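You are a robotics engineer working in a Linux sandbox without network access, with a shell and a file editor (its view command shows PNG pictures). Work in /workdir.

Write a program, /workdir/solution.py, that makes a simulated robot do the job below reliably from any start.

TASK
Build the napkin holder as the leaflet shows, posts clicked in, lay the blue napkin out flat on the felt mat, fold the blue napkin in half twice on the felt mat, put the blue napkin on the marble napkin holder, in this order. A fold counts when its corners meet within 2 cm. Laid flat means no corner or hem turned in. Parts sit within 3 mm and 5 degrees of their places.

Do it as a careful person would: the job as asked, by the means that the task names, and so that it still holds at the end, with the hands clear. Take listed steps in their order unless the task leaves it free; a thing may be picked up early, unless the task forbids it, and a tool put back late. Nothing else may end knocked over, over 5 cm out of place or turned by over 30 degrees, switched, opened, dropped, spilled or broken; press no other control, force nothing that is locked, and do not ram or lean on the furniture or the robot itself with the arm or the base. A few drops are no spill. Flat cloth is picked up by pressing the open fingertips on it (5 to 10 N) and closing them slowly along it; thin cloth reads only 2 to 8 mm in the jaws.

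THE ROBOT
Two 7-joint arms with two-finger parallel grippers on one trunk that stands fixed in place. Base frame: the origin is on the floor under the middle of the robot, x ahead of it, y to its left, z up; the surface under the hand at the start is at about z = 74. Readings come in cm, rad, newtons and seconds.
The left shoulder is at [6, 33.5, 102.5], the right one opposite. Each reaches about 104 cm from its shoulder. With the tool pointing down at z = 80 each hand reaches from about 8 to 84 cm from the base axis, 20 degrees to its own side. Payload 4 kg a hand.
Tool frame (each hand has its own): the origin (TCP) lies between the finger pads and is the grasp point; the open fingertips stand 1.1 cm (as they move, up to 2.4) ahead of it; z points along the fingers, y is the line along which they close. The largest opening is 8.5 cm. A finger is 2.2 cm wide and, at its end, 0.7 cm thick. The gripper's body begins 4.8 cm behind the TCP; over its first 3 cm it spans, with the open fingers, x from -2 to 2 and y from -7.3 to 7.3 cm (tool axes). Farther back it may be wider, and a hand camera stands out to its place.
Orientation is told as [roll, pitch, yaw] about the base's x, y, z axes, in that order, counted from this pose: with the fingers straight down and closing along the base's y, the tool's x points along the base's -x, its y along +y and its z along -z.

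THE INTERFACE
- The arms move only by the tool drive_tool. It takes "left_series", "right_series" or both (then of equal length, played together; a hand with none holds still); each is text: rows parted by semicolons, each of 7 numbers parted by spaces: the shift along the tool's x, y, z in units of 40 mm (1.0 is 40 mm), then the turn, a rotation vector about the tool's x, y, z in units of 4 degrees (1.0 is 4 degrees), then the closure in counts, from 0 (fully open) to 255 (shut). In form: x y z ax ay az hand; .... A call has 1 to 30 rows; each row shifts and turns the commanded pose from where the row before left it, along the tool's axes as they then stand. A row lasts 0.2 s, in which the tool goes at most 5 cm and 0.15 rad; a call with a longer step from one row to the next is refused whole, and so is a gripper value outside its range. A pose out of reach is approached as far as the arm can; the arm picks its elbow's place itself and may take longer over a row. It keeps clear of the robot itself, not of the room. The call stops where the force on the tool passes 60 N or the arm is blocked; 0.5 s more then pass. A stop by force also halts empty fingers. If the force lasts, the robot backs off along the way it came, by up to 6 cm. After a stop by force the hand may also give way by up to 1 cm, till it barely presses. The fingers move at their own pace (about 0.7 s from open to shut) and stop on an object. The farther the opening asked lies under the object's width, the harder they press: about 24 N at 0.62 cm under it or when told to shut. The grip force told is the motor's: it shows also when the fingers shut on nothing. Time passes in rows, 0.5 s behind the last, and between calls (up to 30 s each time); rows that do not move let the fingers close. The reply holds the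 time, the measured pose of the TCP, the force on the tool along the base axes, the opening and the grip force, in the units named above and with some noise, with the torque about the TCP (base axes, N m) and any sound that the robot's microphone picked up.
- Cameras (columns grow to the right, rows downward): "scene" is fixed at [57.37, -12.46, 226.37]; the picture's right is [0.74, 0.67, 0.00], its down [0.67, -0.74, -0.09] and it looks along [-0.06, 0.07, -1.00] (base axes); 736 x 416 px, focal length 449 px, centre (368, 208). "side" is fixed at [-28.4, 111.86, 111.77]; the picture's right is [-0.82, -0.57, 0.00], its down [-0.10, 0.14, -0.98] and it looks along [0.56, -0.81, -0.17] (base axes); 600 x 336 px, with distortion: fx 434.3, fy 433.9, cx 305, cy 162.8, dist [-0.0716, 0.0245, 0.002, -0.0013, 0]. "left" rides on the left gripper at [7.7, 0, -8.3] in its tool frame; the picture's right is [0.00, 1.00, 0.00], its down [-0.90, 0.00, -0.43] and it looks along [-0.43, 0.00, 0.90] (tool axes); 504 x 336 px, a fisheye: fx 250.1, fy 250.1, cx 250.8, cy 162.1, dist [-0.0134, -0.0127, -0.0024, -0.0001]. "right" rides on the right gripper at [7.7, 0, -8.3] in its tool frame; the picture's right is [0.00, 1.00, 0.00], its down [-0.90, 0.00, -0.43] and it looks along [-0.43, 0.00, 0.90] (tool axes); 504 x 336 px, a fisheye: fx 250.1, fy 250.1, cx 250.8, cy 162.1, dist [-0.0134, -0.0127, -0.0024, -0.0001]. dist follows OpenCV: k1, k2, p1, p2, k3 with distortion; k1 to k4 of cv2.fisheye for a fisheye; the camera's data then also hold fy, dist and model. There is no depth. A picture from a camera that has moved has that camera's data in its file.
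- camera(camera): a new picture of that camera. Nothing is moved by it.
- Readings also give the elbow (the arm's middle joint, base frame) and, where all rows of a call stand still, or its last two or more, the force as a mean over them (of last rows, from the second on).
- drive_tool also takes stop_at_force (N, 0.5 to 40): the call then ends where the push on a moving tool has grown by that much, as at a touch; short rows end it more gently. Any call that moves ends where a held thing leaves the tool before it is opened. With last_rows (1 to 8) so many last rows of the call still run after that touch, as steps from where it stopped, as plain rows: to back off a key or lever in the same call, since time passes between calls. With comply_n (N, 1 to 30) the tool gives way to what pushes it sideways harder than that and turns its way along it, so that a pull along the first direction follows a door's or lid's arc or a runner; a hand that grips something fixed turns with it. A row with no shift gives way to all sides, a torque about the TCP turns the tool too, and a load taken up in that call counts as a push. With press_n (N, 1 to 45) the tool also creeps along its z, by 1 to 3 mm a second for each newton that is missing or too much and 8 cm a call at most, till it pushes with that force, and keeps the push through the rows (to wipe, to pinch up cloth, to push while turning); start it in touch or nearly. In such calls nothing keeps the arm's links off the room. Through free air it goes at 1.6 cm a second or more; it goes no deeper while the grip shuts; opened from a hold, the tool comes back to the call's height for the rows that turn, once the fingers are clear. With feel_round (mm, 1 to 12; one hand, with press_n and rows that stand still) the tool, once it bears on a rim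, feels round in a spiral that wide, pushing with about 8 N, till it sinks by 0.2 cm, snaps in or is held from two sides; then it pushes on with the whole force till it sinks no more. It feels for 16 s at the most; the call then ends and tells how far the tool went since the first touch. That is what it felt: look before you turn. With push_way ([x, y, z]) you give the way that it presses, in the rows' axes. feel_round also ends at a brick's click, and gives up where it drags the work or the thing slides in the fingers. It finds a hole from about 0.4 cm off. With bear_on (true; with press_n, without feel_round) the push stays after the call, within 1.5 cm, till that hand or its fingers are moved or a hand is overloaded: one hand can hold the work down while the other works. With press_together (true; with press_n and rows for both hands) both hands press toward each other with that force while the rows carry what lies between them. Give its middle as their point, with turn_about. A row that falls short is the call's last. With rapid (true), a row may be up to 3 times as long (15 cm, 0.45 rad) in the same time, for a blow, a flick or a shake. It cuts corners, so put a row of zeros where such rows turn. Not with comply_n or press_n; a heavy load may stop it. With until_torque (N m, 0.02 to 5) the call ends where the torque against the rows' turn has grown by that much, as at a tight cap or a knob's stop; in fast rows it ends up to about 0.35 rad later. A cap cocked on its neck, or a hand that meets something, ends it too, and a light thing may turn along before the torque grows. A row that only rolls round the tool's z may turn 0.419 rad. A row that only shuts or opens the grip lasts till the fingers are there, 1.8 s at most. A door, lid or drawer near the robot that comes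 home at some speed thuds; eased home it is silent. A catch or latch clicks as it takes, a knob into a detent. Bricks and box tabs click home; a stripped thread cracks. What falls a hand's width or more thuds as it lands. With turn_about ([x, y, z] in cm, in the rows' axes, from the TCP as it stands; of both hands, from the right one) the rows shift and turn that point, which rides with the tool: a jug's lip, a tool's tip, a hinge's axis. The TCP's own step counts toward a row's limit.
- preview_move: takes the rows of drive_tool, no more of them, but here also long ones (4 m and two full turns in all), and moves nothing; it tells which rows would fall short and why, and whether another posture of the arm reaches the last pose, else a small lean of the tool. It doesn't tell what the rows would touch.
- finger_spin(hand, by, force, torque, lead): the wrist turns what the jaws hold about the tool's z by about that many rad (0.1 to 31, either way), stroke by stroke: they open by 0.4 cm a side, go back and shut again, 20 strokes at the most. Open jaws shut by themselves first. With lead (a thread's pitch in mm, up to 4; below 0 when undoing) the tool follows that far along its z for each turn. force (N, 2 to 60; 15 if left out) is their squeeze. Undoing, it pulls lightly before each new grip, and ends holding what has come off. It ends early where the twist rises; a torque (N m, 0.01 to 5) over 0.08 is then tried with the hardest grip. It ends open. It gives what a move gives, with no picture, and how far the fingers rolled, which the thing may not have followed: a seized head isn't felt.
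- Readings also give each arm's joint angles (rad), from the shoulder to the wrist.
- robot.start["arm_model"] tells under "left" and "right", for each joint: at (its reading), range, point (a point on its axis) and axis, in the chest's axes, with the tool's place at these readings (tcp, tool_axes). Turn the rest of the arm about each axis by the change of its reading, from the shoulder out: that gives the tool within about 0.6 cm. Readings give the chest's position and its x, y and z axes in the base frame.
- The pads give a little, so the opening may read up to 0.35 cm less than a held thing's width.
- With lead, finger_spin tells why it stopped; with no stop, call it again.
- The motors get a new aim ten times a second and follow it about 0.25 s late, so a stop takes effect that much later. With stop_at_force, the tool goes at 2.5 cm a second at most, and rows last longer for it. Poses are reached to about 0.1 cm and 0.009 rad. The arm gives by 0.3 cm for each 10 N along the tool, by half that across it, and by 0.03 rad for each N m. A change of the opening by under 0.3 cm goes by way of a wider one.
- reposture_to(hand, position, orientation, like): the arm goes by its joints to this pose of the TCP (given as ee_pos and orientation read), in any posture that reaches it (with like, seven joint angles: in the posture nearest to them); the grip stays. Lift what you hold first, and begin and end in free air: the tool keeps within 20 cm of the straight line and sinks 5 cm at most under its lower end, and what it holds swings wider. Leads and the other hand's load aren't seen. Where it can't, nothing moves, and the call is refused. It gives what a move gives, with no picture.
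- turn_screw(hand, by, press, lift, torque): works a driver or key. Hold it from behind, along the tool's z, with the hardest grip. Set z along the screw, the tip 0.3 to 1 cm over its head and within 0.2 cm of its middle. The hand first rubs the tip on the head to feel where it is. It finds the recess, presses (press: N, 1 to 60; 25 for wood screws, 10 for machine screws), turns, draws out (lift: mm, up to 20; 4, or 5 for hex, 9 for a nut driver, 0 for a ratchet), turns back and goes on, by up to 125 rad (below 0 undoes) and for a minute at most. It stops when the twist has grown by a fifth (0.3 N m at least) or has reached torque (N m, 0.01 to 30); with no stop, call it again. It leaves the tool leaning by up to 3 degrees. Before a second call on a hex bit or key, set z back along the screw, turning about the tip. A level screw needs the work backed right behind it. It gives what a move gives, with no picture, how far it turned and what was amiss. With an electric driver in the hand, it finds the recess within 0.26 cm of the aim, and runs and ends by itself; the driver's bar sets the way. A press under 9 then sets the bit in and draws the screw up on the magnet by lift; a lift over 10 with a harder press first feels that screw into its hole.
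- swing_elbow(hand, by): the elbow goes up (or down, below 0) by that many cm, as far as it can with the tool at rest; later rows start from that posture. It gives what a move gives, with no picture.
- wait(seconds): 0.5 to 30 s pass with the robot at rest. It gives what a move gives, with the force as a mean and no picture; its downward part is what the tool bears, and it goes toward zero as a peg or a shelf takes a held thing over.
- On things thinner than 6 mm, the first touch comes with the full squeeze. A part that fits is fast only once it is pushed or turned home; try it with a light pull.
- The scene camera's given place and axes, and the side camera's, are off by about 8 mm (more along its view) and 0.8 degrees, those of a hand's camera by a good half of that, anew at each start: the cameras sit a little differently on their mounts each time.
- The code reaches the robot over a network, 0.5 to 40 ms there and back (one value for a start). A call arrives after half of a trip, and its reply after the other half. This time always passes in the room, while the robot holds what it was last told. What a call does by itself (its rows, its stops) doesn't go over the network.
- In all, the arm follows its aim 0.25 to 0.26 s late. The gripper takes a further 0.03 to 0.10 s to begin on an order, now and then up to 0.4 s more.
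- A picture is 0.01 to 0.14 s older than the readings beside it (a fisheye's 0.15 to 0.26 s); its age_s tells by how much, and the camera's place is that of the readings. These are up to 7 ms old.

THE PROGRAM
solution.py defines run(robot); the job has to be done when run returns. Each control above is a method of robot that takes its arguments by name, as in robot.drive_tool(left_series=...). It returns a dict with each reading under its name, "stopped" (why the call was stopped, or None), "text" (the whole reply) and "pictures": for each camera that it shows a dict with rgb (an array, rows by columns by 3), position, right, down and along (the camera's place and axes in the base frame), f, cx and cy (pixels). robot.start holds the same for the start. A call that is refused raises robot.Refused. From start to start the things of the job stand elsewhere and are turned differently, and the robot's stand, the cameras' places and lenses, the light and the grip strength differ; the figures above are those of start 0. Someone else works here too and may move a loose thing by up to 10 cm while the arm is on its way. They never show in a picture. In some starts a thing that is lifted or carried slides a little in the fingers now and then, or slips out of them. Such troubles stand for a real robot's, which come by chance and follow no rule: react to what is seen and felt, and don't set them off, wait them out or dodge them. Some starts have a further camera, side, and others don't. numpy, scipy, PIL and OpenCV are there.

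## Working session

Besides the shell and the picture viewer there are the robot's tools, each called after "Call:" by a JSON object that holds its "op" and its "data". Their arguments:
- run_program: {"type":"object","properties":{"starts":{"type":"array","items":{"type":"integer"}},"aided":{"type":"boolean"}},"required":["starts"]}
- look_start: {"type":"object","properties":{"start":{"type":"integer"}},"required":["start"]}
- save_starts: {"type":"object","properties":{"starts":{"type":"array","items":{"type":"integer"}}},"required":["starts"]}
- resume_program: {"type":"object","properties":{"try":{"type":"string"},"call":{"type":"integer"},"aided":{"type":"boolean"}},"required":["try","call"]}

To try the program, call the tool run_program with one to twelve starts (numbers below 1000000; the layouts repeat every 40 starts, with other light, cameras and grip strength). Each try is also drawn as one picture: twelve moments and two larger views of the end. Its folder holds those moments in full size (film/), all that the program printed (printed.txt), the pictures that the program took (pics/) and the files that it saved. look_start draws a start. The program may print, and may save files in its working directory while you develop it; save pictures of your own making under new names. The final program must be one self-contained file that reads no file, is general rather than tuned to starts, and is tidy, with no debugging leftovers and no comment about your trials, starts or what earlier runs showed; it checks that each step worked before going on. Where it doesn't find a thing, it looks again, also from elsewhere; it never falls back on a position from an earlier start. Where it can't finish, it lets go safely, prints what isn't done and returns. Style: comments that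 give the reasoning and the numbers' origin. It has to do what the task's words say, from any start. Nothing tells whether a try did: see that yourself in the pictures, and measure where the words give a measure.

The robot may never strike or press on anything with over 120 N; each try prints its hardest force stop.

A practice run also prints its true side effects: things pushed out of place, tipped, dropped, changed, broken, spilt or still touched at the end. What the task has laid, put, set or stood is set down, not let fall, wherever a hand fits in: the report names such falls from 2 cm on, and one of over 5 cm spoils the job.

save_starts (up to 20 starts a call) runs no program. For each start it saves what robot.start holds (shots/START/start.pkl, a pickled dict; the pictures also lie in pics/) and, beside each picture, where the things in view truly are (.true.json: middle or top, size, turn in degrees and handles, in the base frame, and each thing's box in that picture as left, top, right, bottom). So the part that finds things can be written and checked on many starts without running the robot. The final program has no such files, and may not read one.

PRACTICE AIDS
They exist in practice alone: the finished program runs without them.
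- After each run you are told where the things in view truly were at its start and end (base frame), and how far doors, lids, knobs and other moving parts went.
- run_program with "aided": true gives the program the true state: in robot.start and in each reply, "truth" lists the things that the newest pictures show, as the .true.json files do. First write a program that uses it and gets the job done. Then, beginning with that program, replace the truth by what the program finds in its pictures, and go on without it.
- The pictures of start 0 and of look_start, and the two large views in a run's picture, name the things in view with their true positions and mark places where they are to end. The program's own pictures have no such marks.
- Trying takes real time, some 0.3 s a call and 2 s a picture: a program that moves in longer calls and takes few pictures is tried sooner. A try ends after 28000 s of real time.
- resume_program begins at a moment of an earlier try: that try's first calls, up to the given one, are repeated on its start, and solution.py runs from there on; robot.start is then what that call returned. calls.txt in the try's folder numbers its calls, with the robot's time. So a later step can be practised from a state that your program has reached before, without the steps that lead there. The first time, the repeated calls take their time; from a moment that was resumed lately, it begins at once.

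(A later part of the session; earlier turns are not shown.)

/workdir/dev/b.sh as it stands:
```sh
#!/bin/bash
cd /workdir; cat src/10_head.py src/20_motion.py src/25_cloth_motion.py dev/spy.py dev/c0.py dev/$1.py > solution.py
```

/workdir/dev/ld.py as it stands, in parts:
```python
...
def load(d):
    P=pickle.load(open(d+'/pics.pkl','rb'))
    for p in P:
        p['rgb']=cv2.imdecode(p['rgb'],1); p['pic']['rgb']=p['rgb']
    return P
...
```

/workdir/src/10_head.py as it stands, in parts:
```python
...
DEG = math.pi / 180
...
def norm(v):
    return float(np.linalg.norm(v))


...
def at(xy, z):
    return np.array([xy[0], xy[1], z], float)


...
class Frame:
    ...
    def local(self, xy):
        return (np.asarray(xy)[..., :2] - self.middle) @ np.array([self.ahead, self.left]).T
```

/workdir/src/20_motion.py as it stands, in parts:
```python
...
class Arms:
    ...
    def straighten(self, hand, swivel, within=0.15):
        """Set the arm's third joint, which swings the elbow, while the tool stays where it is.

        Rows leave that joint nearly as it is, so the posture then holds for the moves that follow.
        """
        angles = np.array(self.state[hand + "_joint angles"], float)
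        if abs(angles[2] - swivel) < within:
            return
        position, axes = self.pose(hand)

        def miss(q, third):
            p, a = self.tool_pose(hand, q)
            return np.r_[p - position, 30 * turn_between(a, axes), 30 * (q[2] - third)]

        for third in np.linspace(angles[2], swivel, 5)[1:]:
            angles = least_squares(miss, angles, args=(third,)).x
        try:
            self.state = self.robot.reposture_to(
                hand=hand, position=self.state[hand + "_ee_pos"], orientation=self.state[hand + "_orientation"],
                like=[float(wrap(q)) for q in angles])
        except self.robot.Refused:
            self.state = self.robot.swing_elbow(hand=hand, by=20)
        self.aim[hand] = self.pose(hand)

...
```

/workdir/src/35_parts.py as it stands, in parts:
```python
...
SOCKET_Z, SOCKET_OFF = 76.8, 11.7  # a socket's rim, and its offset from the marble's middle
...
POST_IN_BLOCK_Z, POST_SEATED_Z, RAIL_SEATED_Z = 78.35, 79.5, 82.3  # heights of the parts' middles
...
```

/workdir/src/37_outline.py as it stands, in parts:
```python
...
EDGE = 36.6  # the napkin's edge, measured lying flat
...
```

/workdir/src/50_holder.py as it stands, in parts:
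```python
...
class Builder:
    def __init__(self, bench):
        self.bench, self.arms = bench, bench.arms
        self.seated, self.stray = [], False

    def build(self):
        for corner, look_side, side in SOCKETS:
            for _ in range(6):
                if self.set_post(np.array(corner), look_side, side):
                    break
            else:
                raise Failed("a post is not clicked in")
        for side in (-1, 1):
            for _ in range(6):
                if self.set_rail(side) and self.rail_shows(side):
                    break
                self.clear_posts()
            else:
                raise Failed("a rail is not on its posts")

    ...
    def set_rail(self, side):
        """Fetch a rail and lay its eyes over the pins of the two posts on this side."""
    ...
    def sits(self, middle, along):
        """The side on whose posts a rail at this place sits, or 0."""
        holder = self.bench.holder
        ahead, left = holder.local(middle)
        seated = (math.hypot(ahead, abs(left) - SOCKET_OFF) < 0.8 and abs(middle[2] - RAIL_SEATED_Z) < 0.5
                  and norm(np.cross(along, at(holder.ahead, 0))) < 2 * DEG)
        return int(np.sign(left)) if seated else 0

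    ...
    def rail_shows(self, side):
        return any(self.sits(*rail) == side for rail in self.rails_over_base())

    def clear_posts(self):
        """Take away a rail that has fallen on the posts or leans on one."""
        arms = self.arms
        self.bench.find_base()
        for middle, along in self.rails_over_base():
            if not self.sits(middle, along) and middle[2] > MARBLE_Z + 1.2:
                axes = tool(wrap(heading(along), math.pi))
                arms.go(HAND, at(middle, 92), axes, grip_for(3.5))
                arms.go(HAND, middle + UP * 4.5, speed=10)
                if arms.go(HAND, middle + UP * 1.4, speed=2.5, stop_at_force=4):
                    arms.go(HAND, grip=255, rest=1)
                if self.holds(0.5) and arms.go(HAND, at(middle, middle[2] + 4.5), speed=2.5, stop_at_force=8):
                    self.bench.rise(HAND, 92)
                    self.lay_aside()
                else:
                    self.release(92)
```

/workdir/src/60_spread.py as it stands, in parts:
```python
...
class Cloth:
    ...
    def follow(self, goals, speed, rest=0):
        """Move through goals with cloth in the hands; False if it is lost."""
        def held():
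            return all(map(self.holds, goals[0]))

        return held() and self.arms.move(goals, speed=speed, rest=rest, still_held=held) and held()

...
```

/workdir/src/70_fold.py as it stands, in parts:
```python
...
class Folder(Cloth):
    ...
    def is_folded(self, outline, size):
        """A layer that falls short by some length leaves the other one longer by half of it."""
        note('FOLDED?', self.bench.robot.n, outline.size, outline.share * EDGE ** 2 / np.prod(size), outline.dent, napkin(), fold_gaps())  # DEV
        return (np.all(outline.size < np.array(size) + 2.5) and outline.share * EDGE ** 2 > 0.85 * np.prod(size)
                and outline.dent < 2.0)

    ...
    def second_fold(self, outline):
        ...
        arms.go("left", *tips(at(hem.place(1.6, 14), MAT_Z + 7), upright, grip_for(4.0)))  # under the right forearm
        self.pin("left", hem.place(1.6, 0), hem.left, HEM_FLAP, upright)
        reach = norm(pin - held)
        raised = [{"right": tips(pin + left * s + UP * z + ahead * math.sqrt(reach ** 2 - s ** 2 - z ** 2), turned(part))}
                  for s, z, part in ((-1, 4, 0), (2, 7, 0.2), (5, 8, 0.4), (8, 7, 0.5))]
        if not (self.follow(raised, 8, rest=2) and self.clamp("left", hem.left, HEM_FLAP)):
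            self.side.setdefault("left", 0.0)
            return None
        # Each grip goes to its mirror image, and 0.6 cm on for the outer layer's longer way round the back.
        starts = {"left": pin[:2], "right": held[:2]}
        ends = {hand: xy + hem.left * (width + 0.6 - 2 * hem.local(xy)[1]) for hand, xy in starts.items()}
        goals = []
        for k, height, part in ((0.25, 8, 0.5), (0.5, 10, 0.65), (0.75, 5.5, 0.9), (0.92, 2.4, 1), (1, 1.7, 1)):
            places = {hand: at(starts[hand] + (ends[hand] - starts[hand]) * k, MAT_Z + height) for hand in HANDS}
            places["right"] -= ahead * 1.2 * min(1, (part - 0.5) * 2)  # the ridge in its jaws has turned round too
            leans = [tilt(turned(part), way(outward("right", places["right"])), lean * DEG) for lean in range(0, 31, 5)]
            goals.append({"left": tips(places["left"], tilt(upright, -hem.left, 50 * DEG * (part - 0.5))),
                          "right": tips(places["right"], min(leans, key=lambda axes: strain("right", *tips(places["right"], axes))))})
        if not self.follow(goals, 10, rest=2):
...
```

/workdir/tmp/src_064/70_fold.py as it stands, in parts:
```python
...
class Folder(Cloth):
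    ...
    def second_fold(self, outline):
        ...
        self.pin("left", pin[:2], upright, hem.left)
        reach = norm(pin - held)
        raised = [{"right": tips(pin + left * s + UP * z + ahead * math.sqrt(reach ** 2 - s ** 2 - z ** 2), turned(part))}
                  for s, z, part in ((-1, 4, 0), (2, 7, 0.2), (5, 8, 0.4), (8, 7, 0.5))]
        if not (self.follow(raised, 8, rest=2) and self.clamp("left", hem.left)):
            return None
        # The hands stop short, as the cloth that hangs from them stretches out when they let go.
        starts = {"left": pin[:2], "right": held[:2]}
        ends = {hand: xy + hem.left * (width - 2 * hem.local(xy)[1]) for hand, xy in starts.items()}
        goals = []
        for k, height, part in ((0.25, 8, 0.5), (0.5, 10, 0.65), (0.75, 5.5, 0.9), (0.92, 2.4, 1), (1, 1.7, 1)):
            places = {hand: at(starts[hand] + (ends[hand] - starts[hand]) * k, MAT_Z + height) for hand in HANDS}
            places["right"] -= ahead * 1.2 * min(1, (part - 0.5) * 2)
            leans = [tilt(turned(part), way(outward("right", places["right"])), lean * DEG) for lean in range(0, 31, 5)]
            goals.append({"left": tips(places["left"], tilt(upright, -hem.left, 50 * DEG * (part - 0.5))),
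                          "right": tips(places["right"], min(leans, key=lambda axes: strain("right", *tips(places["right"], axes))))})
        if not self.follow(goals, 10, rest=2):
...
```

```bash
cd /workdir; cat src/30_vision.py; sed -n 1,400p src/35_parts.py
```

```text
# ---------------------------------------------------------------------------------------------
# Cameras
# ---------------------------------------------------------------------------------------------

CAMERA_IN_TOOL = np.array([7.7, 0.0, -8.3])


def tip_ahead(opening):
    """How far the fingertips stand ahead of the TCP (felt by touching the table)."""
    return float(np.interp(opening, [0.0, 3.0, 4.5, 6.5, 8.5], [2.45, 2.45, 2.25, 1.8, 1.1]))


class Grid:
    """A level raster over the table: rows run along x, columns along y."""

    def __init__(self, middle, half, step):
        half = np.broadcast_to(half, 2)
        self.low, self.step = np.asarray(middle[:2], float) - half, step
        self.shape = tuple(int(2 * h / step) + 1 for h in half)

    def points(self):
        return self.place(np.indices(self.shape).transpose(1, 2, 0))

    def place(self, cell):
        return self.low + np.asarray(cell) * self.step

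    def cell(self, xy):
        return (np.asarray(xy)[..., :2] - self.low) / self.step

    def sample(self, image, xy):
        cell = self.cell(xy)
        return ndimage.map_coordinates(image.astype(np.float32), [cell[..., 0], cell[..., 1]], order=1)

    def blur(self, image, sigma):
        return cv2.GaussianBlur(image.astype(np.float32), (0, 0), sigma / self.step)


class View:
    """One picture of a hand camera, with the geometry that belongs to it."""

    def __init__(self, picture, pose, opening, mount=np.zeros(6), balance=np.ones(3)):
        self.picture, self.pose, self.opening = picture, pose, opening
        self.rgb = picture["rgb"].astype(np.float32) * np.float32(balance)
        self.focal = np.array([picture["f"], picture.get("fy", picture["f"])])
        self.centre = np.array([picture["cx"], picture["cy"]])
        self.dist = np.array(picture["dist"], float)
        self.remount(mount)
        self.clear = self._clear_pixels()

    def rebalanced(self, balance):
        return View(self.picture, self.pose, self.opening, self.mount, balance)

    def remount(self, mount):
        """Apply the camera's error on its mount: a shift and a turn in the camera's own axes."""
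        self.mount = mount
        axes = np.array([self.picture[k] for k in ("right", "down", "along")], float).T
        self.origin = np.array(self.picture["position"], float) + axes @ mount[:3]
        self.axes = axes @ turn(mount[3:])

    def _spread(self, angle):
        k, square = self.dist, angle * angle
        return 1 + square * (k[0] + square * (k[1] + square * (k[2] + square * k[3])))

    def project(self, points):
        local = (np.asarray(points, float) - self.origin) @ self.axes
        side = np.maximum(np.hypot(local[..., 0], local[..., 1]), 1e-9)
        angle = np.minimum(np.arctan2(side, local[..., 2]), 1.5)
        return local[..., :2] * (angle * self._spread(angle) / side)[..., None] * self.focal + self.centre

    def ray(self, pixels):
        flat = (np.asarray(pixels, float) - self.centre) / self.focal
        radius = np.maximum(np.linalg.norm(flat, axis=-1), 1e-9)
        angle = radius
        for _ in range(6):
            angle = radius / self._spread(angle)
        return np.concatenate([flat * (np.sin(angle) / radius)[..., None], np.cos(angle)[..., None]], -1) @ self.axes.T

    def on_plane(self, pixels, z):
        ray = self.ray(pixels)
        return (self.origin + ray * ((z - self.origin[2]) / ray[..., 2])[..., None])[..., :2]

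    def _clear_pixels(self):
        """The pixels inside the lens's circle that the hand's own fingers leave free."""
        clear = np.zeros(self.rgb.shape[:2], np.uint8)
        cv2.circle(clear, tuple(int(c) for c in self.centre), int(0.99 * self.focal[0]), 1, -1)
        gap, tip = self.opening / 2, tip_ahead(self.opening)
        pad = [(1.3, gap - 0.15, tip + 0.2), (1.3, gap + 1.0, tip + 0.2), (1.3, gap + 1.9, tip - 1.8),
               (1.3, gap - 0.15, tip - 4.0), (1.3, gap + 2.1, tip - 4.0)]
        links = [(1.9, gap - 0.3, tip - 3.4), (1.9, gap + 3.0, tip - 3.2), (2.0, 7.4, tip - 5.0),
                 (2.0, 7.4, -8.5), (2.0, 0.6, -8.5)]
        for part in (pad, links):
            for side in (-1, 1):
                corners = np.array([(x * front, y * side, z) for x, y, z in part for front in (-1, 1)])
                pixels = self.project(self.pose[0] + corners @ self.pose[1].T)
                cv2.fillConvexPoly(clear, cv2.convexHull(np.round(pixels).astype(np.int32)), 0)
        clear[-16:] = 0  # the gripper's body
        return clear

    def flatten(self, image, grid, z):
        """An image of this view as seen from straight above on the level z, and where it is known."""
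        points = grid.points()
        pixels = self.project(np.dstack([points, np.full(grid.shape, z)])).astype(np.float32)
        flat = cv2.remap(image, pixels[..., 0], pixels[..., 1], cv2.INTER_LINEAR, borderMode=cv2.BORDER_REPLICATE)
        return flat, cv2.remap(self.clear, pixels[..., 0], pixels[..., 1], cv2.INTER_NEAREST) > 0

    @cached_property
    def brass(self):
        """Yellowness: 1 on brass, lit or not, 0 on grey things and on the red-brown wood."""
        red, green, blue = self.rgb.transpose(2, 0, 1)
        return np.clip((1.5 * green - blue - 0.5 * red) / (0.1 * (red + green + blue) + 8) - 0.15, 0, 1)

    @cached_property
    def blue(self):
        """Blueness: over 0.5 on the napkin, in its shadows too."""
        red, green, blue = cv2.GaussianBlur(self.rgb, (0, 0), 0.5).transpose(2, 0, 1)
        return np.clip((blue - 0.7 * red - 0.3 * green - 2) / (0.16 * (red + green + blue) + 10), -1, 2)


def peak(score):
    """The highest place of a score map, between its cells, and its value."""
    cell = np.array(np.unravel_index(np.argmax(score), score.shape))
    place = cell.astype(float)
    for axis in (0, 1):
        if 0 < cell[axis] < score.shape[axis] - 1:
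            step = np.eye(2, dtype=int)[axis]
            before, here, after = score[tuple(cell - step)], score[tuple(cell)], score[tuple(cell + step)]
            place[axis] += 0.5 * (after - before) / max(2 * here - before - after, 1e-9)
    return place, float(score[tuple(cell)])


def calibrate(views, middle):
    """The camera's error on its mount, from views of the felt with the hand turned and raised.

    The felt's speckle lies on a known level, so a patch must land on the same spot in all views.
    Returns the mount error and the median misfit that is left.
    """
    grid, mount, patch = Grid(middle, 19.0, 0.1), np.zeros(6), 16
    misfit = math.inf
    for search in (18, 4):
        flats = []
        for view in views:
            view.remount(mount)
            grey, known = view.flatten(view.rgb.mean(2), grid, MAT_Z)
            other = view.flatten(np.maximum(view.brass, view.blue), grid, MAT_Z)[0] > 0.35
            speckle = grid.blur(grey, 0.08) - grid.blur(grey, 0.4)
            flats.append((speckle, ndimage.minimum_filter(known & ~other, 2 * patch + 9, mode="constant")))
        pairs, reach = [], patch + search
        for a in range(len(views)):
            for b in range(a):
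                places = []
                for i in range(reach, grid.shape[0] - reach, 20):
                    for j in range(reach, grid.shape[1] - reach, 20):
                        if flats[a][1][i, j] and flats[b][1][i, j]:
                            found, score = peak(cv2.matchTemplate(
                                flats[b][0][i - reach:i + reach + 1, j - reach:j + reach + 1],
                                flats[a][0][i - patch:i + patch + 1, j - patch:j + patch + 1], cv2.TM_CCOEFF_NORMED))
                            if score > 0.45:
                                places.append([at(grid.place(c), MAT_Z) for c in ((i, j), found + (i, j) - search)])
                if len(places) > 5:
                    places = np.array(places)
                    pairs.append((views[a], views[a].project(places[:, 0]), views[b], views[b].project(places[:, 1])))
        if len(pairs) < 3:
            return np.zeros(6), math.inf

        def gaps(trial):
            for view in views:
                view.remount(trial)
            apart = [one.on_plane(p, MAT_Z) - two.on_plane(q, MAT_Z) for one, p, two, q in pairs]
            return np.r_[np.concatenate(apart).ravel(), trial / np.repeat([0.5, 0.01], 3) * 0.03]

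        fit = least_squares(gaps, mount, loss="soft_l1", f_scale=0.04, x_scale=np.repeat([1.0, 0.03], 3))
        mount, misfit = fit.x, float(np.median(np.abs(fit.fun)))
    for view in views:
        view.remount(mount)
    return mount, misfit


def felt_balance(views, middle):
    """Gains that make the felt a neutral grey, so that colours mean the same in any light."""
    grid = Grid(middle, 17.0, 0.5)
    colours = []
    for view in views:
        flat, known = view.flatten(view.picture["rgb"], grid, MAT_Z)
        colours.append(flat[known])
    colour = np.median(np.concatenate(colours), axis=0)
    return colour.mean() / colour


# ---------------------------------------------------------------------------------------------
# Finding the mat and the brass parts. Their sizes are measured from close pictures.
# ---------------------------------------------------------------------------------------------

MAT_HALF = np.array([20.8, 21.3])
MARBLE_Z, MARBLE_HALF = 75.5, 13.0
SOCKET_Z, SOCKET_OFF = 76.8, 11.7  # a socket's rim, and its offset from the marble's middle
POST_HALF = 3.75
POST_IN_BLOCK_Z, POST_SEATED_Z, RAIL_SEATED_Z = 78.35, 79.5, 82.3  # heights of the parts' middles
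# (place along the axis, radius): the pin that clicks in, the shaft, the collar, the rail's pin
POST_PROFILE = (((-3.75, 0.22), (-2.7, 0.44)), ((-2.73, 0.63), (-1.0, 0.53)), ((-1.0, 0.53), (2.2, 0.53)),
                ((2.22, 0.72), (2.35, 0.72)), ((2.35, 0.34), (3.5, 0.34), (3.75, 0.15)))
CIRCLE = np.array([way(angle) for angle in np.arange(16) * math.pi / 8])


def turned_part(middle, axis, profile):
    """A lathe part as convex bodies, each given by points on its rims."""
    across = unit(np.cross(axis, UP if abs(axis[2]) < 0.7 else (1.0, 0.0, 0.0)))
    circle = CIRCLE @ np.array([across, np.cross(axis, across)])
    return [np.concatenate([middle + axis * s + circle * radius for s, radius in body]) for body in profile]


def socket_shape(xy):
    return turned_part(at(xy, 0), UP, [((MARBLE_Z, 0.9), (SOCKET_Z, 0.9))])


def post_shape(middle, axis=UP):
    return turned_part(middle, axis, POST_PROFILE)


def head_shape(middle):
    """The upper end of a standing post. The shaft is left out: it mirrors what lies round it."""
    return turned_part(middle, UP, POST_PROFILE[3:])


def rail_shape(middle, along):
    normal = unit(UP - along * along[2])
    ends = [middle + along * SOCKET_OFF * side for side in (-1, 1)]
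    eyes = [turned_part(end, normal, [((-0.5, 0.85), (0.5, 0.85))])[0] for end in ends]
    corners = np.array([np.cross(normal, along) * a + normal * b for a in (-0.4, 0.4) for b in (-0.4, 0.4)])
    stops = [middle + along * s for s in np.linspace(-11, 11, 9)]  # in pieces, as the fisheye bends it
    return eyes + [np.concatenate([a + corners, b + corners]) for a, b in zip(stops, stops[1:])]


def agreement(view, bodies, usable=None):
    """How well the outline of these bodies matches an outline of brass in the view: 1 at best."""
    outlines = [view.project(body) for body in bodies]
    pixels, size = np.concatenate(outlines), np.array(view.clear.shape[::-1])
    low, high = np.clip(pixels.min(0) - 9, 0, size).astype(int), np.clip(pixels.max(0) + 10, 0, size).astype(int)
    if min(high - low) < 6:
        return 0.0
    mask = np.zeros((high - low)[::-1] * 3, np.uint8)
    for outline in outlines:
        cv2.fillConvexPoly(mask, cv2.convexHull(np.round((outline - low) * 48 + 16).astype(np.int32)), 255, shift=4)
    mask = cv2.resize(mask, None, fx=1 / 3, fy=1 / 3, interpolation=cv2.INTER_AREA) / np.float32(255)
    window = np.s_[low[1]:high[1], low[0]:high[0]]
    mask = cv2.GaussianBlur(mask, (0, 0), 0.9)  # as soft as the picture
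    edges = mask - cv2.GaussianBlur(mask, (0, 0), 3.2)
    seen = edges * (view.clear if usable is None else usable)[window]
    return float((seen * view.brass[window]).sum() / max((seen * mask).sum(), 0.4 * (edges * mask).sum(), 1.0))


def best_fit(score, guess, steps):
    """The values near a guess that give the highest score, and that score."""
    guess, steps = np.array(guess, float), np.array(steps, float)
    start = np.vstack([np.zeros(len(guess)), np.eye(len(guess))])
    fit = minimize(lambda v: -score(guess + v * steps), start[0], method="Nelder-Mead",
                   options={"initial_simplex": start, "xatol": 0.03, "fatol": 1e-3, "maxfev": 70 * len(guess)})
    return guess + fit.x * steps, -float(fit.fun)


def brass_from_above(views, grid, z):
    """Brass on the level z. What several views see must show in all of them, which drops other levels."""
    flats = [view.flatten(view.brass, grid, z) for view in views]
    least = np.min([np.where(known, flat, 2) for flat, known in flats], axis=0)
    return np.where(least > 1, 0, least).astype(np.float32)


def spots(grid, image, sigma, count, least):
    """The middles of the strongest round spots."""
    score = (grid.blur(image, sigma) - grid.blur(image, 2.5 * sigma)) * 2
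    cells = np.argwhere((score == ndimage.maximum_filter(score, int(3 * sigma / grid.step) | 1)) & (score > least))
    return [grid.place(cell) for cell in sorted(cells, key=lambda cell: -score[tuple(cell)])[:count]]


def bars(grid, image, length, width, count, least):
    """The middles and headings of the strongest straight strips of this size."""
    half = int((length / 2 + 2.5) / grid.step)
    cells = (np.indices((2 * half + 1,) * 2).transpose(1, 2, 0) - half) * grid.step
    angles, scores = np.arange(0, math.pi, 0.7 * width / length), []
    for angle in angles:
        along, across = np.abs(cells @ way(angle)), np.abs(cells @ left_of(way(angle)))
        inside = (along < length / 2) & (across < width / 2)
        ends = (along > length / 2 + 0.3) & (along < length / 2 + 2.3) & (across < width / 2)
        flanks = (along < length / 2) & (across > width / 2 + 0.5) & (across < width / 2 + 1.3)
        kernel = inside / inside.sum() - 0.7 * flanks / flanks.sum() - 0.1 * ends / ends.sum()
        scores.append(cv2.filter2D(image, -1, kernel.astype(np.float32), borderType=cv2.BORDER_CONSTANT))
    score, angle_of, found = np.max(scores, axis=0), np.argmax(scores, axis=0), []
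    while len(found) < count and score.max() > least:
        cell = np.unravel_index(np.argmax(score), score.shape)
        found.append(Frame(grid.place(cell), angles[angle_of[cell]]))
        local = np.abs(found[-1].local(grid.points()))
        score[(local[..., 0] < length) & (local[..., 1] < 1.5)] = 0
    return found


def find_mat(view):
    """The felt: a speckled grey rectangle on smooth brown wood. None if it doesn't show."""
    grid = Grid(view.origin, 60, 0.25)
    colour, known = view.flatten(view.rgb, grid, MAT_Z)
    red, green, blue = grid.blur(colour, 0.2).transpose(2, 0, 1)
    grey = np.clip(1.6 - 8 * np.abs(red - blue) / (red + blue + 10), 0, 1)
    # The window's glare makes the wood grey too, but not speckled. Medians keep edges from counting.
    fine = np.abs(colour.mean(2) - grid.blur(colour.mean(2), 0.6)) / (green + 10)
    speckle = cv2.medianBlur(np.clip(fine * 2000, 0, 255).astype(np.uint8), 9).astype(np.float32)
    below = np.linalg.norm(grid.points() - view.origin[:2], axis=2) < 15
    felt = grey * np.clip(speckle / (np.percentile(speckle[below & known], 60) + 1) * 3 - 0.7, 0, 1)
    felt = np.where(known, felt - 0.5, 0)
    inner, sides = np.linspace(-0.9, 0.9, 19), CIRCLE[::4]
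    edge = np.array([(side + left_of(side) * s) * MAT_HALF for side in sides for s in inner])
    normal = np.repeat(sides, len(inner), axis=0)
    area = np.array([(a, b) for a in inner[::3] for b in inner[::3]]) * MAT_HALF

    def score(places, yaw, band):
        axes = np.array([way(yaw), left_of(way(yaw))])
        inside, outside, middle = (grid.sample(felt, places[..., None, :] + points @ axes).mean(-1)
                                   for points in (edge - normal * band, edge + normal * band, area))
        return inside - outside + middle

    places, yaws = Grid(view.origin, 25, 1.0).points().reshape(-1, 2), np.arange(-5, 6) * 4 * DEG
    scores = np.array([score(places, yaw, 1.3) for yaw in yaws])
    k, cell = np.unravel_index(scores.argmax(), scores.shape)
    (x, y, yaw), _ = best_fit(lambda v: score(v[:2], v[2], 0.3) + score(v[:2], v[2], 0.7),
                              (*places[cell], yaws[k]), (0.7, 0.7, 0.03))
    return Frame((x, y), yaw) if scores.max() > 0.7 else None


def find_socket(view, near, reach):
    grid = Grid(near, reach + 3, 0.1)
    for spot in spots(grid, brass_from_above([view], grid, SOCKET_Z - 0.6), 0.6, 3, 0.3):
        xy, score = best_fit(lambda v: agreement(view, socket_shape(v)), spot, (0.15, 0.15))
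        if score > 0.5 and norm(xy - near) < reach:
            return xy
    return None


def find_holder(view):
    """The marble base from the square of its sockets, three of which must show."""
    grid = Grid(view.origin, 50, 0.2)
    places = np.array(spots(grid, brass_from_above([view], grid, SOCKET_Z - 0.6), 0.6, 60, 0.3))
    pale, known = view.flatten(view.rgb.min(2), grid, MARBLE_Z)
    corners = np.array([(1, 1), (1, -1), (-1, -1), (-1, 1)]) * SOCKET_OFF
    squares = []
    for a in places:
        for b in places:
            if abs(norm(b - a) - 2 * SOCKET_OFF) < 1.5:
                frame = Frame((a + b + left_of(b - a)) / 2, wrap(heading(b - a), math.pi / 2))
                gaps = np.linalg.norm(frame.local(places)[:, None] - corners, axis=2)
                seen = gaps.min(0) < 1.6
                inner = [frame.place(*corner * share) for corner in corners for share in (0.2, 0.5, 0.8)]
                if seen.sum() >= 3 and np.median(grid.sample(pale, inner)) > 1.1 * np.median(pale[known]):
                    squares.append((np.minimum(gaps.min(0), 2.5).sum(), frame, places[gaps.argmin(0)][seen], corners[seen]))
    if not squares:
        return None
    _, frame, found, ideal = min(squares, key=lambda square: square[0])
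    fit = least_squares(lambda v: (Frame(v, v[2]).local(found) - ideal).ravel(), (*frame.middle, frame.yaw),
                        loss="soft_l1", f_scale=0.2)
    return Frame(fit.x, fit.x[2])


def find_standing_posts(views, near, reach, z):
    """The posts that stand with their middles at the height z within reach of a place."""
    grid, posts = Grid(near, reach + 3, 0.1), []
    for spot in spots(grid, brass_from_above(views, grid, z + 2.5), 0.5, 12, 0.25):
        xy, score = best_fit(lambda v: min(agreement(view, head_shape(at(v, z))) for view in views), spot, (0.15, 0.15))
        if score > 0.4 and norm(xy - near) < reach and all(norm(xy - other) > 1.5 for other in posts):
            posts.append(xy)
    return posts


def find_seated_post(view, near, reach):
    """From above, a post's head runs together with its socket, so both are fitted as one."""
    def score(xy):
        return agreement(view, socket_shape(xy) + post_shape(at(xy, POST_SEATED_Z)))

    fits = [best_fit(score, xy, (0.2, 0.2)) for xy in [near] + find_standing_posts([view], near, reach, POST_SEATED_Z)]
    xy, value = max(fits, key=lambda fit: fit[1])
    return xy if value > 0.5 and norm(xy - near) < reach else None


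def find_rails(view, near, reach, z):
    """The level rails whose middles are at the height z within reach of a place."""
    grid, rails = Grid(near, reach + 14, 0.25), []
    for bar in bars(grid, brass_from_above([view], grid, z), 25.0, 1.0, 3, 0.35):
        (x, y, yaw), score = best_fit(lambda v: agreement(view, rail_shape(at(v, z), at(way(v[2]), 0))),
                                      (*bar.middle, bar.yaw), (0.2, 0.2, 0.015))
        if score > 0.5 and norm((x, y) - near) < reach and all(norm((x, y) - rail.middle) > 1 for rail in rails):
            rails.append(Frame((x, y), yaw))
    return rails


def find_railed_holder(view, near):
    """The marble base from two rails that lie side by side at the height of their seats."""
    for a, b in itertools.combinations(find_rails(view, near, 26, RAIL_SEATED_Z), 2):
        ahead, left = a.local(b.middle)
        if abs(ahead) < 0.8 and abs(abs(left) - 2 * SOCKET_OFF) < 0.6 and abs(wrap(a.yaw - b.yaw, math.pi)) < 2 * DEG:
            return Frame((a.middle + b.middle) / 2, wrap(a.yaw + wrap(b.yaw - a.yaw, math.pi) / 2, math.pi))
    return None


def find_leaning_rails(views, near, reach):
    """Rails at any height and slope, from two views: each as its middle and its direction."""
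    def along(v):
        return at(way(v[3]) * math.cos(v[4]), math.sin(v[4]))

    def score(v):
        return np.mean([agreement(view, rail_shape(v[:3], along(v))) for view in views])

    grid, guesses, rails = Grid(near, reach + 14, 0.25), [], []
    for z in np.arange(76.0, 84.6, 0.7):
        for bar in bars(grid, brass_from_above(views[:1], grid, z), 23.0, 1.0, 2, 0.3):
            guesses += [np.array([*bar.middle, z, bar.yaw, slope]) for slope in np.arange(-16, 17, 4) * DEG]
    guesses.sort(key=score, reverse=True)
    for _ in range(3):
        if guesses:
            v, value = best_fit(score, guesses[0], (0.4, 0.4, 0.4, 0.03, 0.04))
            guesses = [guess for guess in guesses[1:] if norm(guess[:2] - v[:2]) > 5]
            if value > 0.5 and norm(v[:2] - near) < reach:
                rails.append((v[:3], along(v)))
    return rails


def find_lying_posts(views, near, reach, z):
    """Posts that lie on the level z, each as a frame that is headed from its foot to its head."""
    grid, posts = Grid(near, reach + 5, 0.15), []
    for bar in bars(grid, brass_from_above(views, grid, z + 0.7), 7.0, 1.2, 4, 0.3):
        def score(v):
            return np.mean([agreement(view, post_shape(at(v, z + 0.7), at(way(v[2]), 0))) for view in views])

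        (x, y, yaw), value = max((best_fit(score, (*bar.middle, bar.yaw + half), (0.25, 0.25, 0.05))
                                  for half in (0, math.pi)), key=lambda fit: fit[1])
        if value > 0.5 and norm((x, y) - near) < reach:
            posts.append((value, Frame((x, y), yaw)))
    return posts


def find_in_hand(view, shape, middle, axis, slides):
    """A held part's middle and axis in the tool's axes, from where they were when it was gripped.

    The pads keep it in their plane, but in that plane it may have slid or swung. None if it is gone.
    """
    position, axes = view.pose
    everywhere = np.ones_like(view.clear)
    across = np.cross((0.0, 1.0, 0.0), axis)

    def place(v):
        return middle + axis * v[0] + across * v[1] + (0, v[2], 0), turn((0, v[3], 0)) @ axis

    def score(v):
        new_middle, new_axis = place(v)
        doubt = 0.02 * math.hypot(v[1] / 0.4, v[2] / 0.15, v[3] / (3 * DEG))
        return agreement(view, shape(position + axes @ new_middle, axes @ new_axis), everywhere) - doubt

    guesses = sorted(((slide, shift, 0, 0) for slide in slides for shift in (-0.4, 0, 0.4)), key=score)[-2:]
    values, value = max((best_fit(score, guess, (0.2, 0.15, 0.05, 0.03)) for guess in guesses), key=lambda fit: fit[1])
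    return place(values) if value > 0.4 else None
```

```bash
cd /workdir; grep -v LOOK runs/065_start3/log.txt | cut -c1-330 | sed -n '1,75p'
```

```text
## MAT [47.81, 1.98] -0.10
## HOLDER [43.39, -34.9] -0.24
1 540.1 (3) wait {'seconds': 0.5} | L [37.93, 5.24, 99.77] [-0.1, 20.0, -179.8] F[-0.8, -0.3, 0.7] o8.51/0 e29,144 q-0.3,0.4,0.9,-1.2 | R [59.97, -13.32, 77.37] [-0.1, -0.2, -90.3] F[0.3, 0.5, 0.2] o0.20/22 e-17,128 q0.3,-0.3,0.9,1.4 
2 pic#0 left ([[43.2, 21.5, 74.8], [43.4, 21.3, 74.7], [43.3, -15.4, 75.0], [43.3, -15.2, 75.0]], 0.5)
3 pic#1 scene ([[43.2, 21.5, 74.8], [43.4, 21.3, 74.7], [43.3, -15.4, 75.0], [43.3, -15.2, 75.0]], 0.5)
## START T[[43.2, 21.5, 74.8], [43.4, 21.3, 74.7], [43.3, -15.4, 75.0], [43.3, -15.2, 75.0]] 0.5 gaps[0.2, 0.3, 36.5, 36.7, 36.7, 36.9]
## FOLDED? 3 [18.7, 36.83] 0.98 2.15 T[[43.2, 21.5, 74.8], [43.4, 21.3, 74.7], [43.3, -15.4, 75.0], [43.3, -15.2, 75.0]] 0.5 gaps[0.2, 0.3, 36.5, 36.7, 36.7, 36.9]
4 541.1 (9) drive  | R [60.42, -13.24, 77.92] [-10.1, 0.3, -89.6] F[0.4, 0.0, -0.8] o0.20/22 e-19,124 q0.2,-0.3,1.2,1.4 
5 542.7 (14) drive  | L [44.53, -1.59, 83.71] [-0.1, 19.9, -179.7] F[0.4, 0.5, 0.6] o4.00/0 e16,137 q-0.2,0.7,0.6,-1.5 
6 544.1 (19) drive  | L [44.2, -14.44, 82.76] [2.7, 19.9, -179.0] F[0.8, -1.1, -0.5] o4.00/0 e9,132 q-0.2,0.6,0.7,-1.5 
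7 545.3 (23) drive  | L [44.23, -14.31, 78.44] [2.8, 20.0, -179.0] F[-0.8, 0.1, -0.2] o4.00/0 e8,130 q-0.2,0.7,0.7,-1.6 
8 546.7 (27) drive {'stop_at_force': 2} | L [44.18, -14.37, 77.25] [2.8, 19.9, -179.1] F[-1.0, -0.1, 0.7] o4.04/0 e7,129 q-0.1,0.7,0.6,-1.6 stopped in row 4 (left hand): FORCE
9 548.0 (32) drive {'press_n': 5.5, 'bear_on': True} | L [44.24, -14.42, 77.21] [2.7, 19.9, -179.1] F[-2.2, 0.7, 4.5] o4.04/1 e7,129 q-0.1,0.7,0.6,-1.6 
10 551.9 (48) drive  | R [55.62, -4.51, 84.02] [-0.1, -5.1, -179.5] F[-1.0, 0.1, -0.9] o0.20/22 e-10,128 q0.6,-0.5,1.2,-0.2 
11 554.4 (58) drive  | L [44.51, -12.29, 77.52] [2.9, 20.4, -178.8] F[1.6, 0.1, 4.3] o0.25/18 e8,130 q-0.1,0.7,0.6,-1.6 
12 pic#2 left ([[43.2, 21.1, 74.8], [43.4, 21.0, 74.7], [44.1, -12.4, 76.6], [44.2, -12.3, 77.1]], 0.42)
13 pic#3 right ([[43.2, 21.1, 74.8], [43.4, 21.0, 74.7], [44.1, -12.4, 76.6], [44.2, -12.3, 77.1]], 0.42)
14 pic#4 scene ([[43.2, 21.1, 74.8], [43.4, 21.0, 74.7], [44.1, -12.4, 76.6], [44.2, -12.3, 77.1]], 0.42)
## SHUT 0.25 0.20 T[[43.2, 21.1, 74.8], [43.4, 21.0, 74.7], [44.1, -12.4, 76.6], [44.2, -12.3, 77.1]] 0.42 gaps[0.2, 0.5, 33.4, 33.5, 33.5, 33.6]
15 560.0 (97) drive  | L [44.31, 20.28, 77.87] [26.8, 18.1, -170.9] F[-0.4, 0.6, 1.3] o0.21/17 e31,135 q0.1,1.0,-0.6,-1.1 | R [58.15, 19.92, 78.73] [-7.0, -7.5, 91.0] F[-0.1, 0.3, 0.0] o0.20/21 e0,116 q0.8,-0.8,1.2,-2.1 
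16 pic#5 left ([[43.4, 21.6, 74.6], [43.3, 20.9, 74.6], [43.9, 19.8, 77.0], [44.0, 20.1, 77.5]], 0.25)
17 pic#6 right ([[43.4, 21.6, 74.6], [43.3, 20.9, 74.6], [43.9, 19.8, 77.0], [44.0, 20.1, 77.5]], 0.25)
18 pic#7 scene ([[43.4, 21.6, 74.6], [43.3, 20.9, 74.6], [43.9, 19.8, 77.0], [44.0, 20.1, 77.5]], 0.25)
## DOWN2 15 T[[43.4, 21.6, 74.6], [43.3, 20.9, 74.6], [43.9, 19.8, 77.0], [44.0, 20.1, 77.5]] 0.25 gaps[0.6, 0.7, 2.7, 3.0, 3.1, 3.3]
19 561.8 (109) drive  | L [44.33, 23.19, 78.79] [26.8, 18.1, -170.9] F[-0.8, 0.4, -0.1] o2.00/0 e34,136 q0.1,1.1,-0.6,-1.1 
20 563.1 (115) drive  | L [44.43, 23.29, 85.94] [26.7, 18.2, -170.9] F[0.3, -0.2, -0.9] o2.00/0 e35,141 q-0.0,1.7,-0.4,-1.7 
21 564.7 (122) drive  | R [60.72, 19.88, 78.68] [-7.0, -7.5, 91.1] F[0.0, -0.3, 0.2] o2.02/0 e-1,114 q0.8,-0.8,1.3,-2.1 
22 566.0 (124) drive  | R [59.49, 18.78, 85.74] [-7.0, -7.5, 91.1] F[0.1, -0.4, -0.5] o2.02/0 e-2,118 q0.8,-0.8,1.3,-2.1 
23 567.1 (125) drive  | R [58.32, 17.68, 91.98] [-7.0, -7.5, 91.1] F[-0.6, 1.1, -0.8] o2.02/0 e-2,122 q0.8,-0.8,1.4,-2.1 
24 570.6 (128) drive  | R [41.06, -34.9, 103.86] [-0.5, 10.2, -179.8] F[-0.5, -0.9, 0.4] o8.54/0 e-34,145 q0.8,0.0,1.1,0.1 
25 571.6 (129) wait {'seconds': 0.5} | L [44.34, 23.29, 85.97] [26.7, 18.1, -170.9] F[0.5, 0.7, -0.1] o2.00/0 e35,141 q-0.0,1.7,-0.4,-1.7 | R [41.09, -34.86, 103.86] [-0.3, 10.1, -179.9] F[0.7, -0.2, 0.3] o8.54/0 e-34,144 q0.8,0.0,1.1,0.1 
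26 pic#8 right ([[43.4, 21.6, 74.6], [43.3, 20.8, 74.6], [43.4, 21.7, 75.3], [43.8, 22.7, 74.6]], 0.26)
## HOLDER [43.42, -35.01] -0.01 T[[43.5, -35.0, 75.5]]
27 573.3 (133) drive  | L [44.35, 23.24, 88.22] [26.8, 18.1, -170.9] F[0.0, 0.1, -0.1] o2.00/0 e34,142 q0.1,1.8,-0.5,-1.9 
28 576.1 (136) drive  | L [43.84, 12.35, 94.05] [-0.1, 20.2, 180.0] F[0.9, 0.1, 0.1] o8.49/0 e11,138 q1.4,2.5,-0.7,-3.1 
29 577.1 (137) wait {'seconds': 0.5} | L [43.82, 12.34, 94.05] [-0.3, 20.1, 179.8] F[-0.1, -1.1, -0.3] o8.53/0 e11,138 q1.4,2.5,-0.7,-3.1 | R [41.09, -34.86, 103.86] [-0.3, 10.1, -180.0] F[0.1, -0.5, 0.0] o8.54/0 e-34,145 q0.8,0.0,1.1,0.1 
30 pic#9 left ([[43.4, 21.6, 74.6], [43.3, 20.8, 74.6], [43.4, 21.7, 75.3], [43.8, 22.7, 74.6]], 0.26)
## OUTLINE 0.26 [4.7, 11.31] [19.04, 19.19] 2.09 0.42 [95, 93, 91, 102] T[[43.4, 21.6, 74.6], [43.3, 20.8, 74.6], [43.4, 21.7, 75.3], [43.8, 22.7, 74.6]] 0.26
## FOLDED? 30 [19.04, 19.19] 1.04 0.42 T[[43.4, 21.6, 74.6], [43.3, 20.8, 74.6], [43.4, 21.7, 75.3], [43.8, 22.7, 74.6]] 0.26 gaps[0.7, 0.8, 1.1, 1.2, 1.3, 2.0]
## AT 30
31 594.3 (152) repos  | L [43.83, 12.34, 94.09] [-0.5, 20.2, 179.6] F[0.7, 0.1, -0.4] o8.53/0 e28,143 q-0.1,-2.7,-0.6,2.2 
32 598.6 (157) drive  | L [44.24, 7.33, 87.72] [-21.4, -9.4, 72.7] F[0.1, -0.2, -0.9] o3.64/0 e34,113 q-1.8,-1.5,-1.9,3.1 left hand out of reach, approached as far as the arm can: row 14 (row 14: joint 7 at its end (1 is at the shoulder); short by 0.4 cm and 0.07 rad)
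33 601.0 (159) drive  | R [56.97, -7.94, 91.02] [0.0, -4.9, -177.6] F[0.1, 0.0, 0.5] o8.54/0 e-13,131 q0.6,-0.5,1.4,-0.1 
34 602.9 (161) drive  | R [53.33, 6.3, 81.91] [1.2, -5.0, -177.8] F[1.1, 1.2, -0.1] o7.71/0 e-7,125 q0.4,-0.4,1.3,-0.4 
35 604.0 (162) drive  | R [53.27, 6.35, 77.56] [1.0, -5.0, -177.9] F[-0.7, 0.1, 1.5] o7.71/0 e-7,123 q0.3,-0.3,1.2,-0.5 
36 605.4 (167) drive {'stop_at_force': 2} | R [53.34, 6.22, 76.25] [0.9, -5.0, -177.8] F[-1.3, -0.3, 1.5] o7.79/1 e-8,123 q0.2,-0.2,1.1,-0.5 stopped in row 4 (right hand): FORCE
37 606.7 (174) drive {'press_n': 5.5, 'bear_on': True} | R [53.33, 6.39, 76.14] [0.6, -4.8, -177.8] F[-0.5, -0.1, 4.6] o7.85/2 e-8,123 q0.2,-0.2,1.1,-0.5 
38 608.2 (179) drive  | L [44.19, 7.38, 87.57] [-21.4, -9.5, 72.7] F[0.7, -0.1, -0.5] o3.64/0 e34,113 q-1.8,-1.5,-1.9,3.1 left hand out of reach, approached as far as the arm can: row 1 (row 1: joint 7 at its end (1 is at the shoulder); short by 0.7 cm and 0.122 rad)
39 609.7 (183) drive  | L [44.17, 7.38, 87.47] [-21.4, -9.5, 72.2] F[-0.4, 0.1, -1.4] o3.64/0 e34,113 q-1.8,-1.5,-1.9,3.1 left hand out of reach, approached as far as the arm can: row 1 (row 1: joint 7 at its end (1 is at the shoulder); short by 1.0 cm and 0.14 rad)
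40 612.1 (190) drive {'stop_at_force': 3} | L [44.23, 7.4, 84.71] [-21.4, -9.6, 72.2] F[-0.3, -0.1, -0.6] o3.64/0 e35,115 q-1.6,-1.5,-1.7,3.0 
41 615.0 (201) drive {'press_n': 5} | L [45.05, 9.87, 82.68] [-21.5, -9.6, 72.2] F[0.6, -0.1, 0.2] o0.00/18 e37,114 q-1.6,-1.5,-1.7,3.0 
42 616.9 (209) drive  | L [45.05, 9.85, 83.09] [-21.5, -9.6, 72.2] F[0.0, 0.7, 0.2] o0.00/18 e37,115 q-1.6,-1.5,-1.7,3.0 
## PINCHED {'l': 0.0}
43 pic#10 scene ([[43.4, 21.6, 74.6], [43.3, 20.8, 74.6], [43.4, 21.7, 75.2], [43.8, 22.7, 74.6]], 0.26)
## HELP T[[43.4, 21.6, 74.6], [43.3, 20.8, 74.6], [43.4, 21.7, 75.2], [43.8, 22.7, 74.6]] 0.26 gaps[0.6, 0.8, 1.1, 1.2, 1.2, 2.0]
44 618.2 (215) drive  | L [45.04, 9.85, 83.09] [-21.5, -9.6, 72.2] F[0.6, 0.6, 1.0] o2.48/0 e37,115 q-1.6,-1.5,-1.7,3.0 
45 619.5 (221) drive  | L [41.03, 9.66, 90.21] [-21.6, -9.6, 72.2] F[0.3, 0.4, 0.0] o2.48/0 e36,121 q-1.7,-1.7,-1.7,3.0 
46 620.3 (224) drive  | L [40.89, 9.71, 92.09] [-21.5, -9.6, 72.2] F[0.1, -0.1, 0.5] o2.48/0 e36,122 q-1.8,-1.7,-1.7,3.0 
47 637.0 (283) repos  | L [40.89, 9.7, 92.07] [-21.4, -9.5, 72.2] F[0.4, -0.6, 0.5] o2.48/0 e25,143 q-0.0,-2.5,-0.6,-2.5 
48 643.6 (302) drive  | L [38.16, 42.88, 105.57] [-0.1, 1.2, -172.2] F[0.1, -0.3, 0.4] o8.52/0 e64,129 q-2.0,-2.3,-1.8,2.2 
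49 644.3 (304) drive  | L [38.03, 43.87, 106.08] [0.0, 0.4, -179.9] F[-0.3, 0.5, 0.5] o8.52/0 e65,128 q-2.0,-2.3,-1.8,2.4 
## END False
```

```bash
cd /workdir; python - <<'E'
import re
def sub(f,a,b,n=1):
    s=open(f).read(); assert s.count(a)>=1,(f,a); open(f,'w').write(s.replace(a,b,n))
sub('src/20_motion.py','''        Rows leave that joint nearly as it is, so the posture then holds for the moves that follow.
        """
        angles = np.array(self.state[hand + "_joint angles"], float)
        if abs(angles[2] - swivel) < within:
            return
''','''        Rows leave that joint nearly as it is, so the posture then holds for the moves that follow.
        A wrist that has bent through straight to its other side is turned back as well.
        """
        angles = np.array(self.state[hand + "_joint angles"], float)
        if angles[5] < 0:
            angles[4:] = angles[4] + math.pi, -angles[5], angles[6] + math.pi
        elif abs(angles[2] - swivel) < within:
            return
''')
sub('src/70_fold.py','''        # Each grip goes to its mirror image, and 0.6 cm on for the outer layer's longer way round the back.
''','''        # Each grip goes to its mirror image.
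''')
sub('src/70_fold.py','(width + 0.6 - 2 * hem.local(xy)[1])','(width - 2 * hem.local(xy)[1])')
sub('src/70_fold.py','''        return (np.all(outline.size < np.array(size) + 2.5) and outline.share * EDGE ** 2 > 0.85 * np.prod(size)
                and outline.dent < 2.0)''','''        return np.all(outline.size < np.array(size) + 2.5) and outline.share * EDGE ** 2 > 0.85 * np.prod(size)''')
sub('src/50_holder.py','self.seated, self.stray = [], False','self.seated, self.railed, self.stray = [], [], False')
sub('src/50_holder.py','''                if self.set_rail(side) and self.rail_shows(side):
                    break
''','''                if self.set_rail(side) and self.rail_shows(side):
                    self.railed.append(side)
                    break
''')
sub('src/50_holder.py','''        """The side on whose posts a rail at this place sits, or 0."""''','''        """The side over whose posts a rail at this place lies, or 0. Whether it is down on them is felt, not seen."""''')
sub('src/50_holder.py','''        seated = (math.hypot(ahead, abs(left) - SOCKET_OFF) < 0.8 and abs(middle[2] - RAIL_SEATED_Z) < 0.5
                  and norm(np.cross(along, at(holder.ahead, 0))) < 2 * DEG)
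        return int(np.sign(left)) if seated else 0''','''        over = (math.hypot(ahead, abs(left) - SOCKET_OFF) < 1.5 and abs(middle[2] - RAIL_SEATED_Z) < 1.2
                and norm(np.cross(along, at(holder.ahead, 0))) < 8 * DEG)
        return int(np.sign(left)) if over else 0''')
sub('src/50_holder.py','if not self.sits(middle, along) and middle[2]','if self.sits(middle, along) not in self.railed and middle[2]')
E
python - <<'E'
import pickle,glob
f=sorted(glob.glob('/workdir/shots/*/start.pkl'))[0]
s=pickle.load(open(f,'rb')); print(s['arm_model']['left']['range'])
E
dev/R.sh 048_start3 m5
```

```text
[[-3.05433, 3.05433], [-2.19911, 2.19911], [-3.05433, 3.05433], [0.03491, 2.53073], [-3.05433, 3.05433], [-2.04204, 2.04204], [-3.05433, 3.05433]]
```

Call:
{"op": "resume_program", "data": {"try": "048_start3", "call": 362, "aided": true}}

```text
start 3: the program ran to its end; ended at 643 s after 64 calls; force stops 0; side effects: none; picture: runs/067_start3/film.png
truly, at the start (base frame, cm): brass rail middle [42.4, 4.8, 75.0], turned 21.0 degrees; brass rail middle [46.8, -6.3, 75.0], turned 9.0 degrees; brass post middle [65.0, -24.4, 78.3], turned 93.0 degrees; brass post middle [65.2, -29.9, 78.3], turned 93.0 degrees; brass post middle [65.4, -35.4, 78.3], turned 93.0 degrees; brass post middle [65.7, -40.9, 78.3], turned 93.0 degrees; blue napkin middle [44.2, 38.3, 76.4], its own corners [[38.2, 38.1, 74.5], [45.7, 27.9, 74.2], [41.2, 33.4, 80.0], [39.7, 52.3, 74.1]], 17% lying open; felt mat top [47.8, 2.0, 74.5], turned -90.0 degrees; marble napkin holder top [43.5, -35.0, 75.5], turned -90.0 degrees; napkin holder middle [43.5, -35.0, 75.4], turned -90.0 degrees; post block middle [65.3, -32.6, 74.8], turned 3.0 degrees; napkin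 holder leaflet middle [79.1, -31.0, 87.3], turned -90.0 degrees
truly, at the end (base frame, cm): brass rail middle [43.4, -23.3, 82.3], turned 0.0 degrees; brass rail middle [43.6, -46.7, 82.3], turned 0.0 degrees; brass post middle [31.8, -23.3, 79.5], turned 28.0 degrees; brass post middle [55.2, -23.3, 79.5], turned 93.0 degrees; brass post middle [55.2, -46.7, 79.5], turned 93.0 degrees; blue napkin middle [42.3, -33.4, 75.9], its own corners [[34.3, -23.6, 75.9], [34.3, -23.7, 75.8], [33.3, -26.5, 76.3], [34.8, -24.2, 76.6]], 26% lying open; felt mat top [47.8, 2.0, 74.5], turned -90.0 degrees; marble napkin holder top [43.5, -35.0, 75.5], turned -90.0 degrees; napkin holder middle [43.5, -35.0, 75.4], turned -90.0 degrees; post block middle [65.1, -32.7, 74.8], turned 3.0 degrees; napkin holder leaflet middle [79.1, -31.0, 87.3], turned -90.0 degrees; brass band middle [46.0, 74.0, 74.6], turned -90.0 degrees
```

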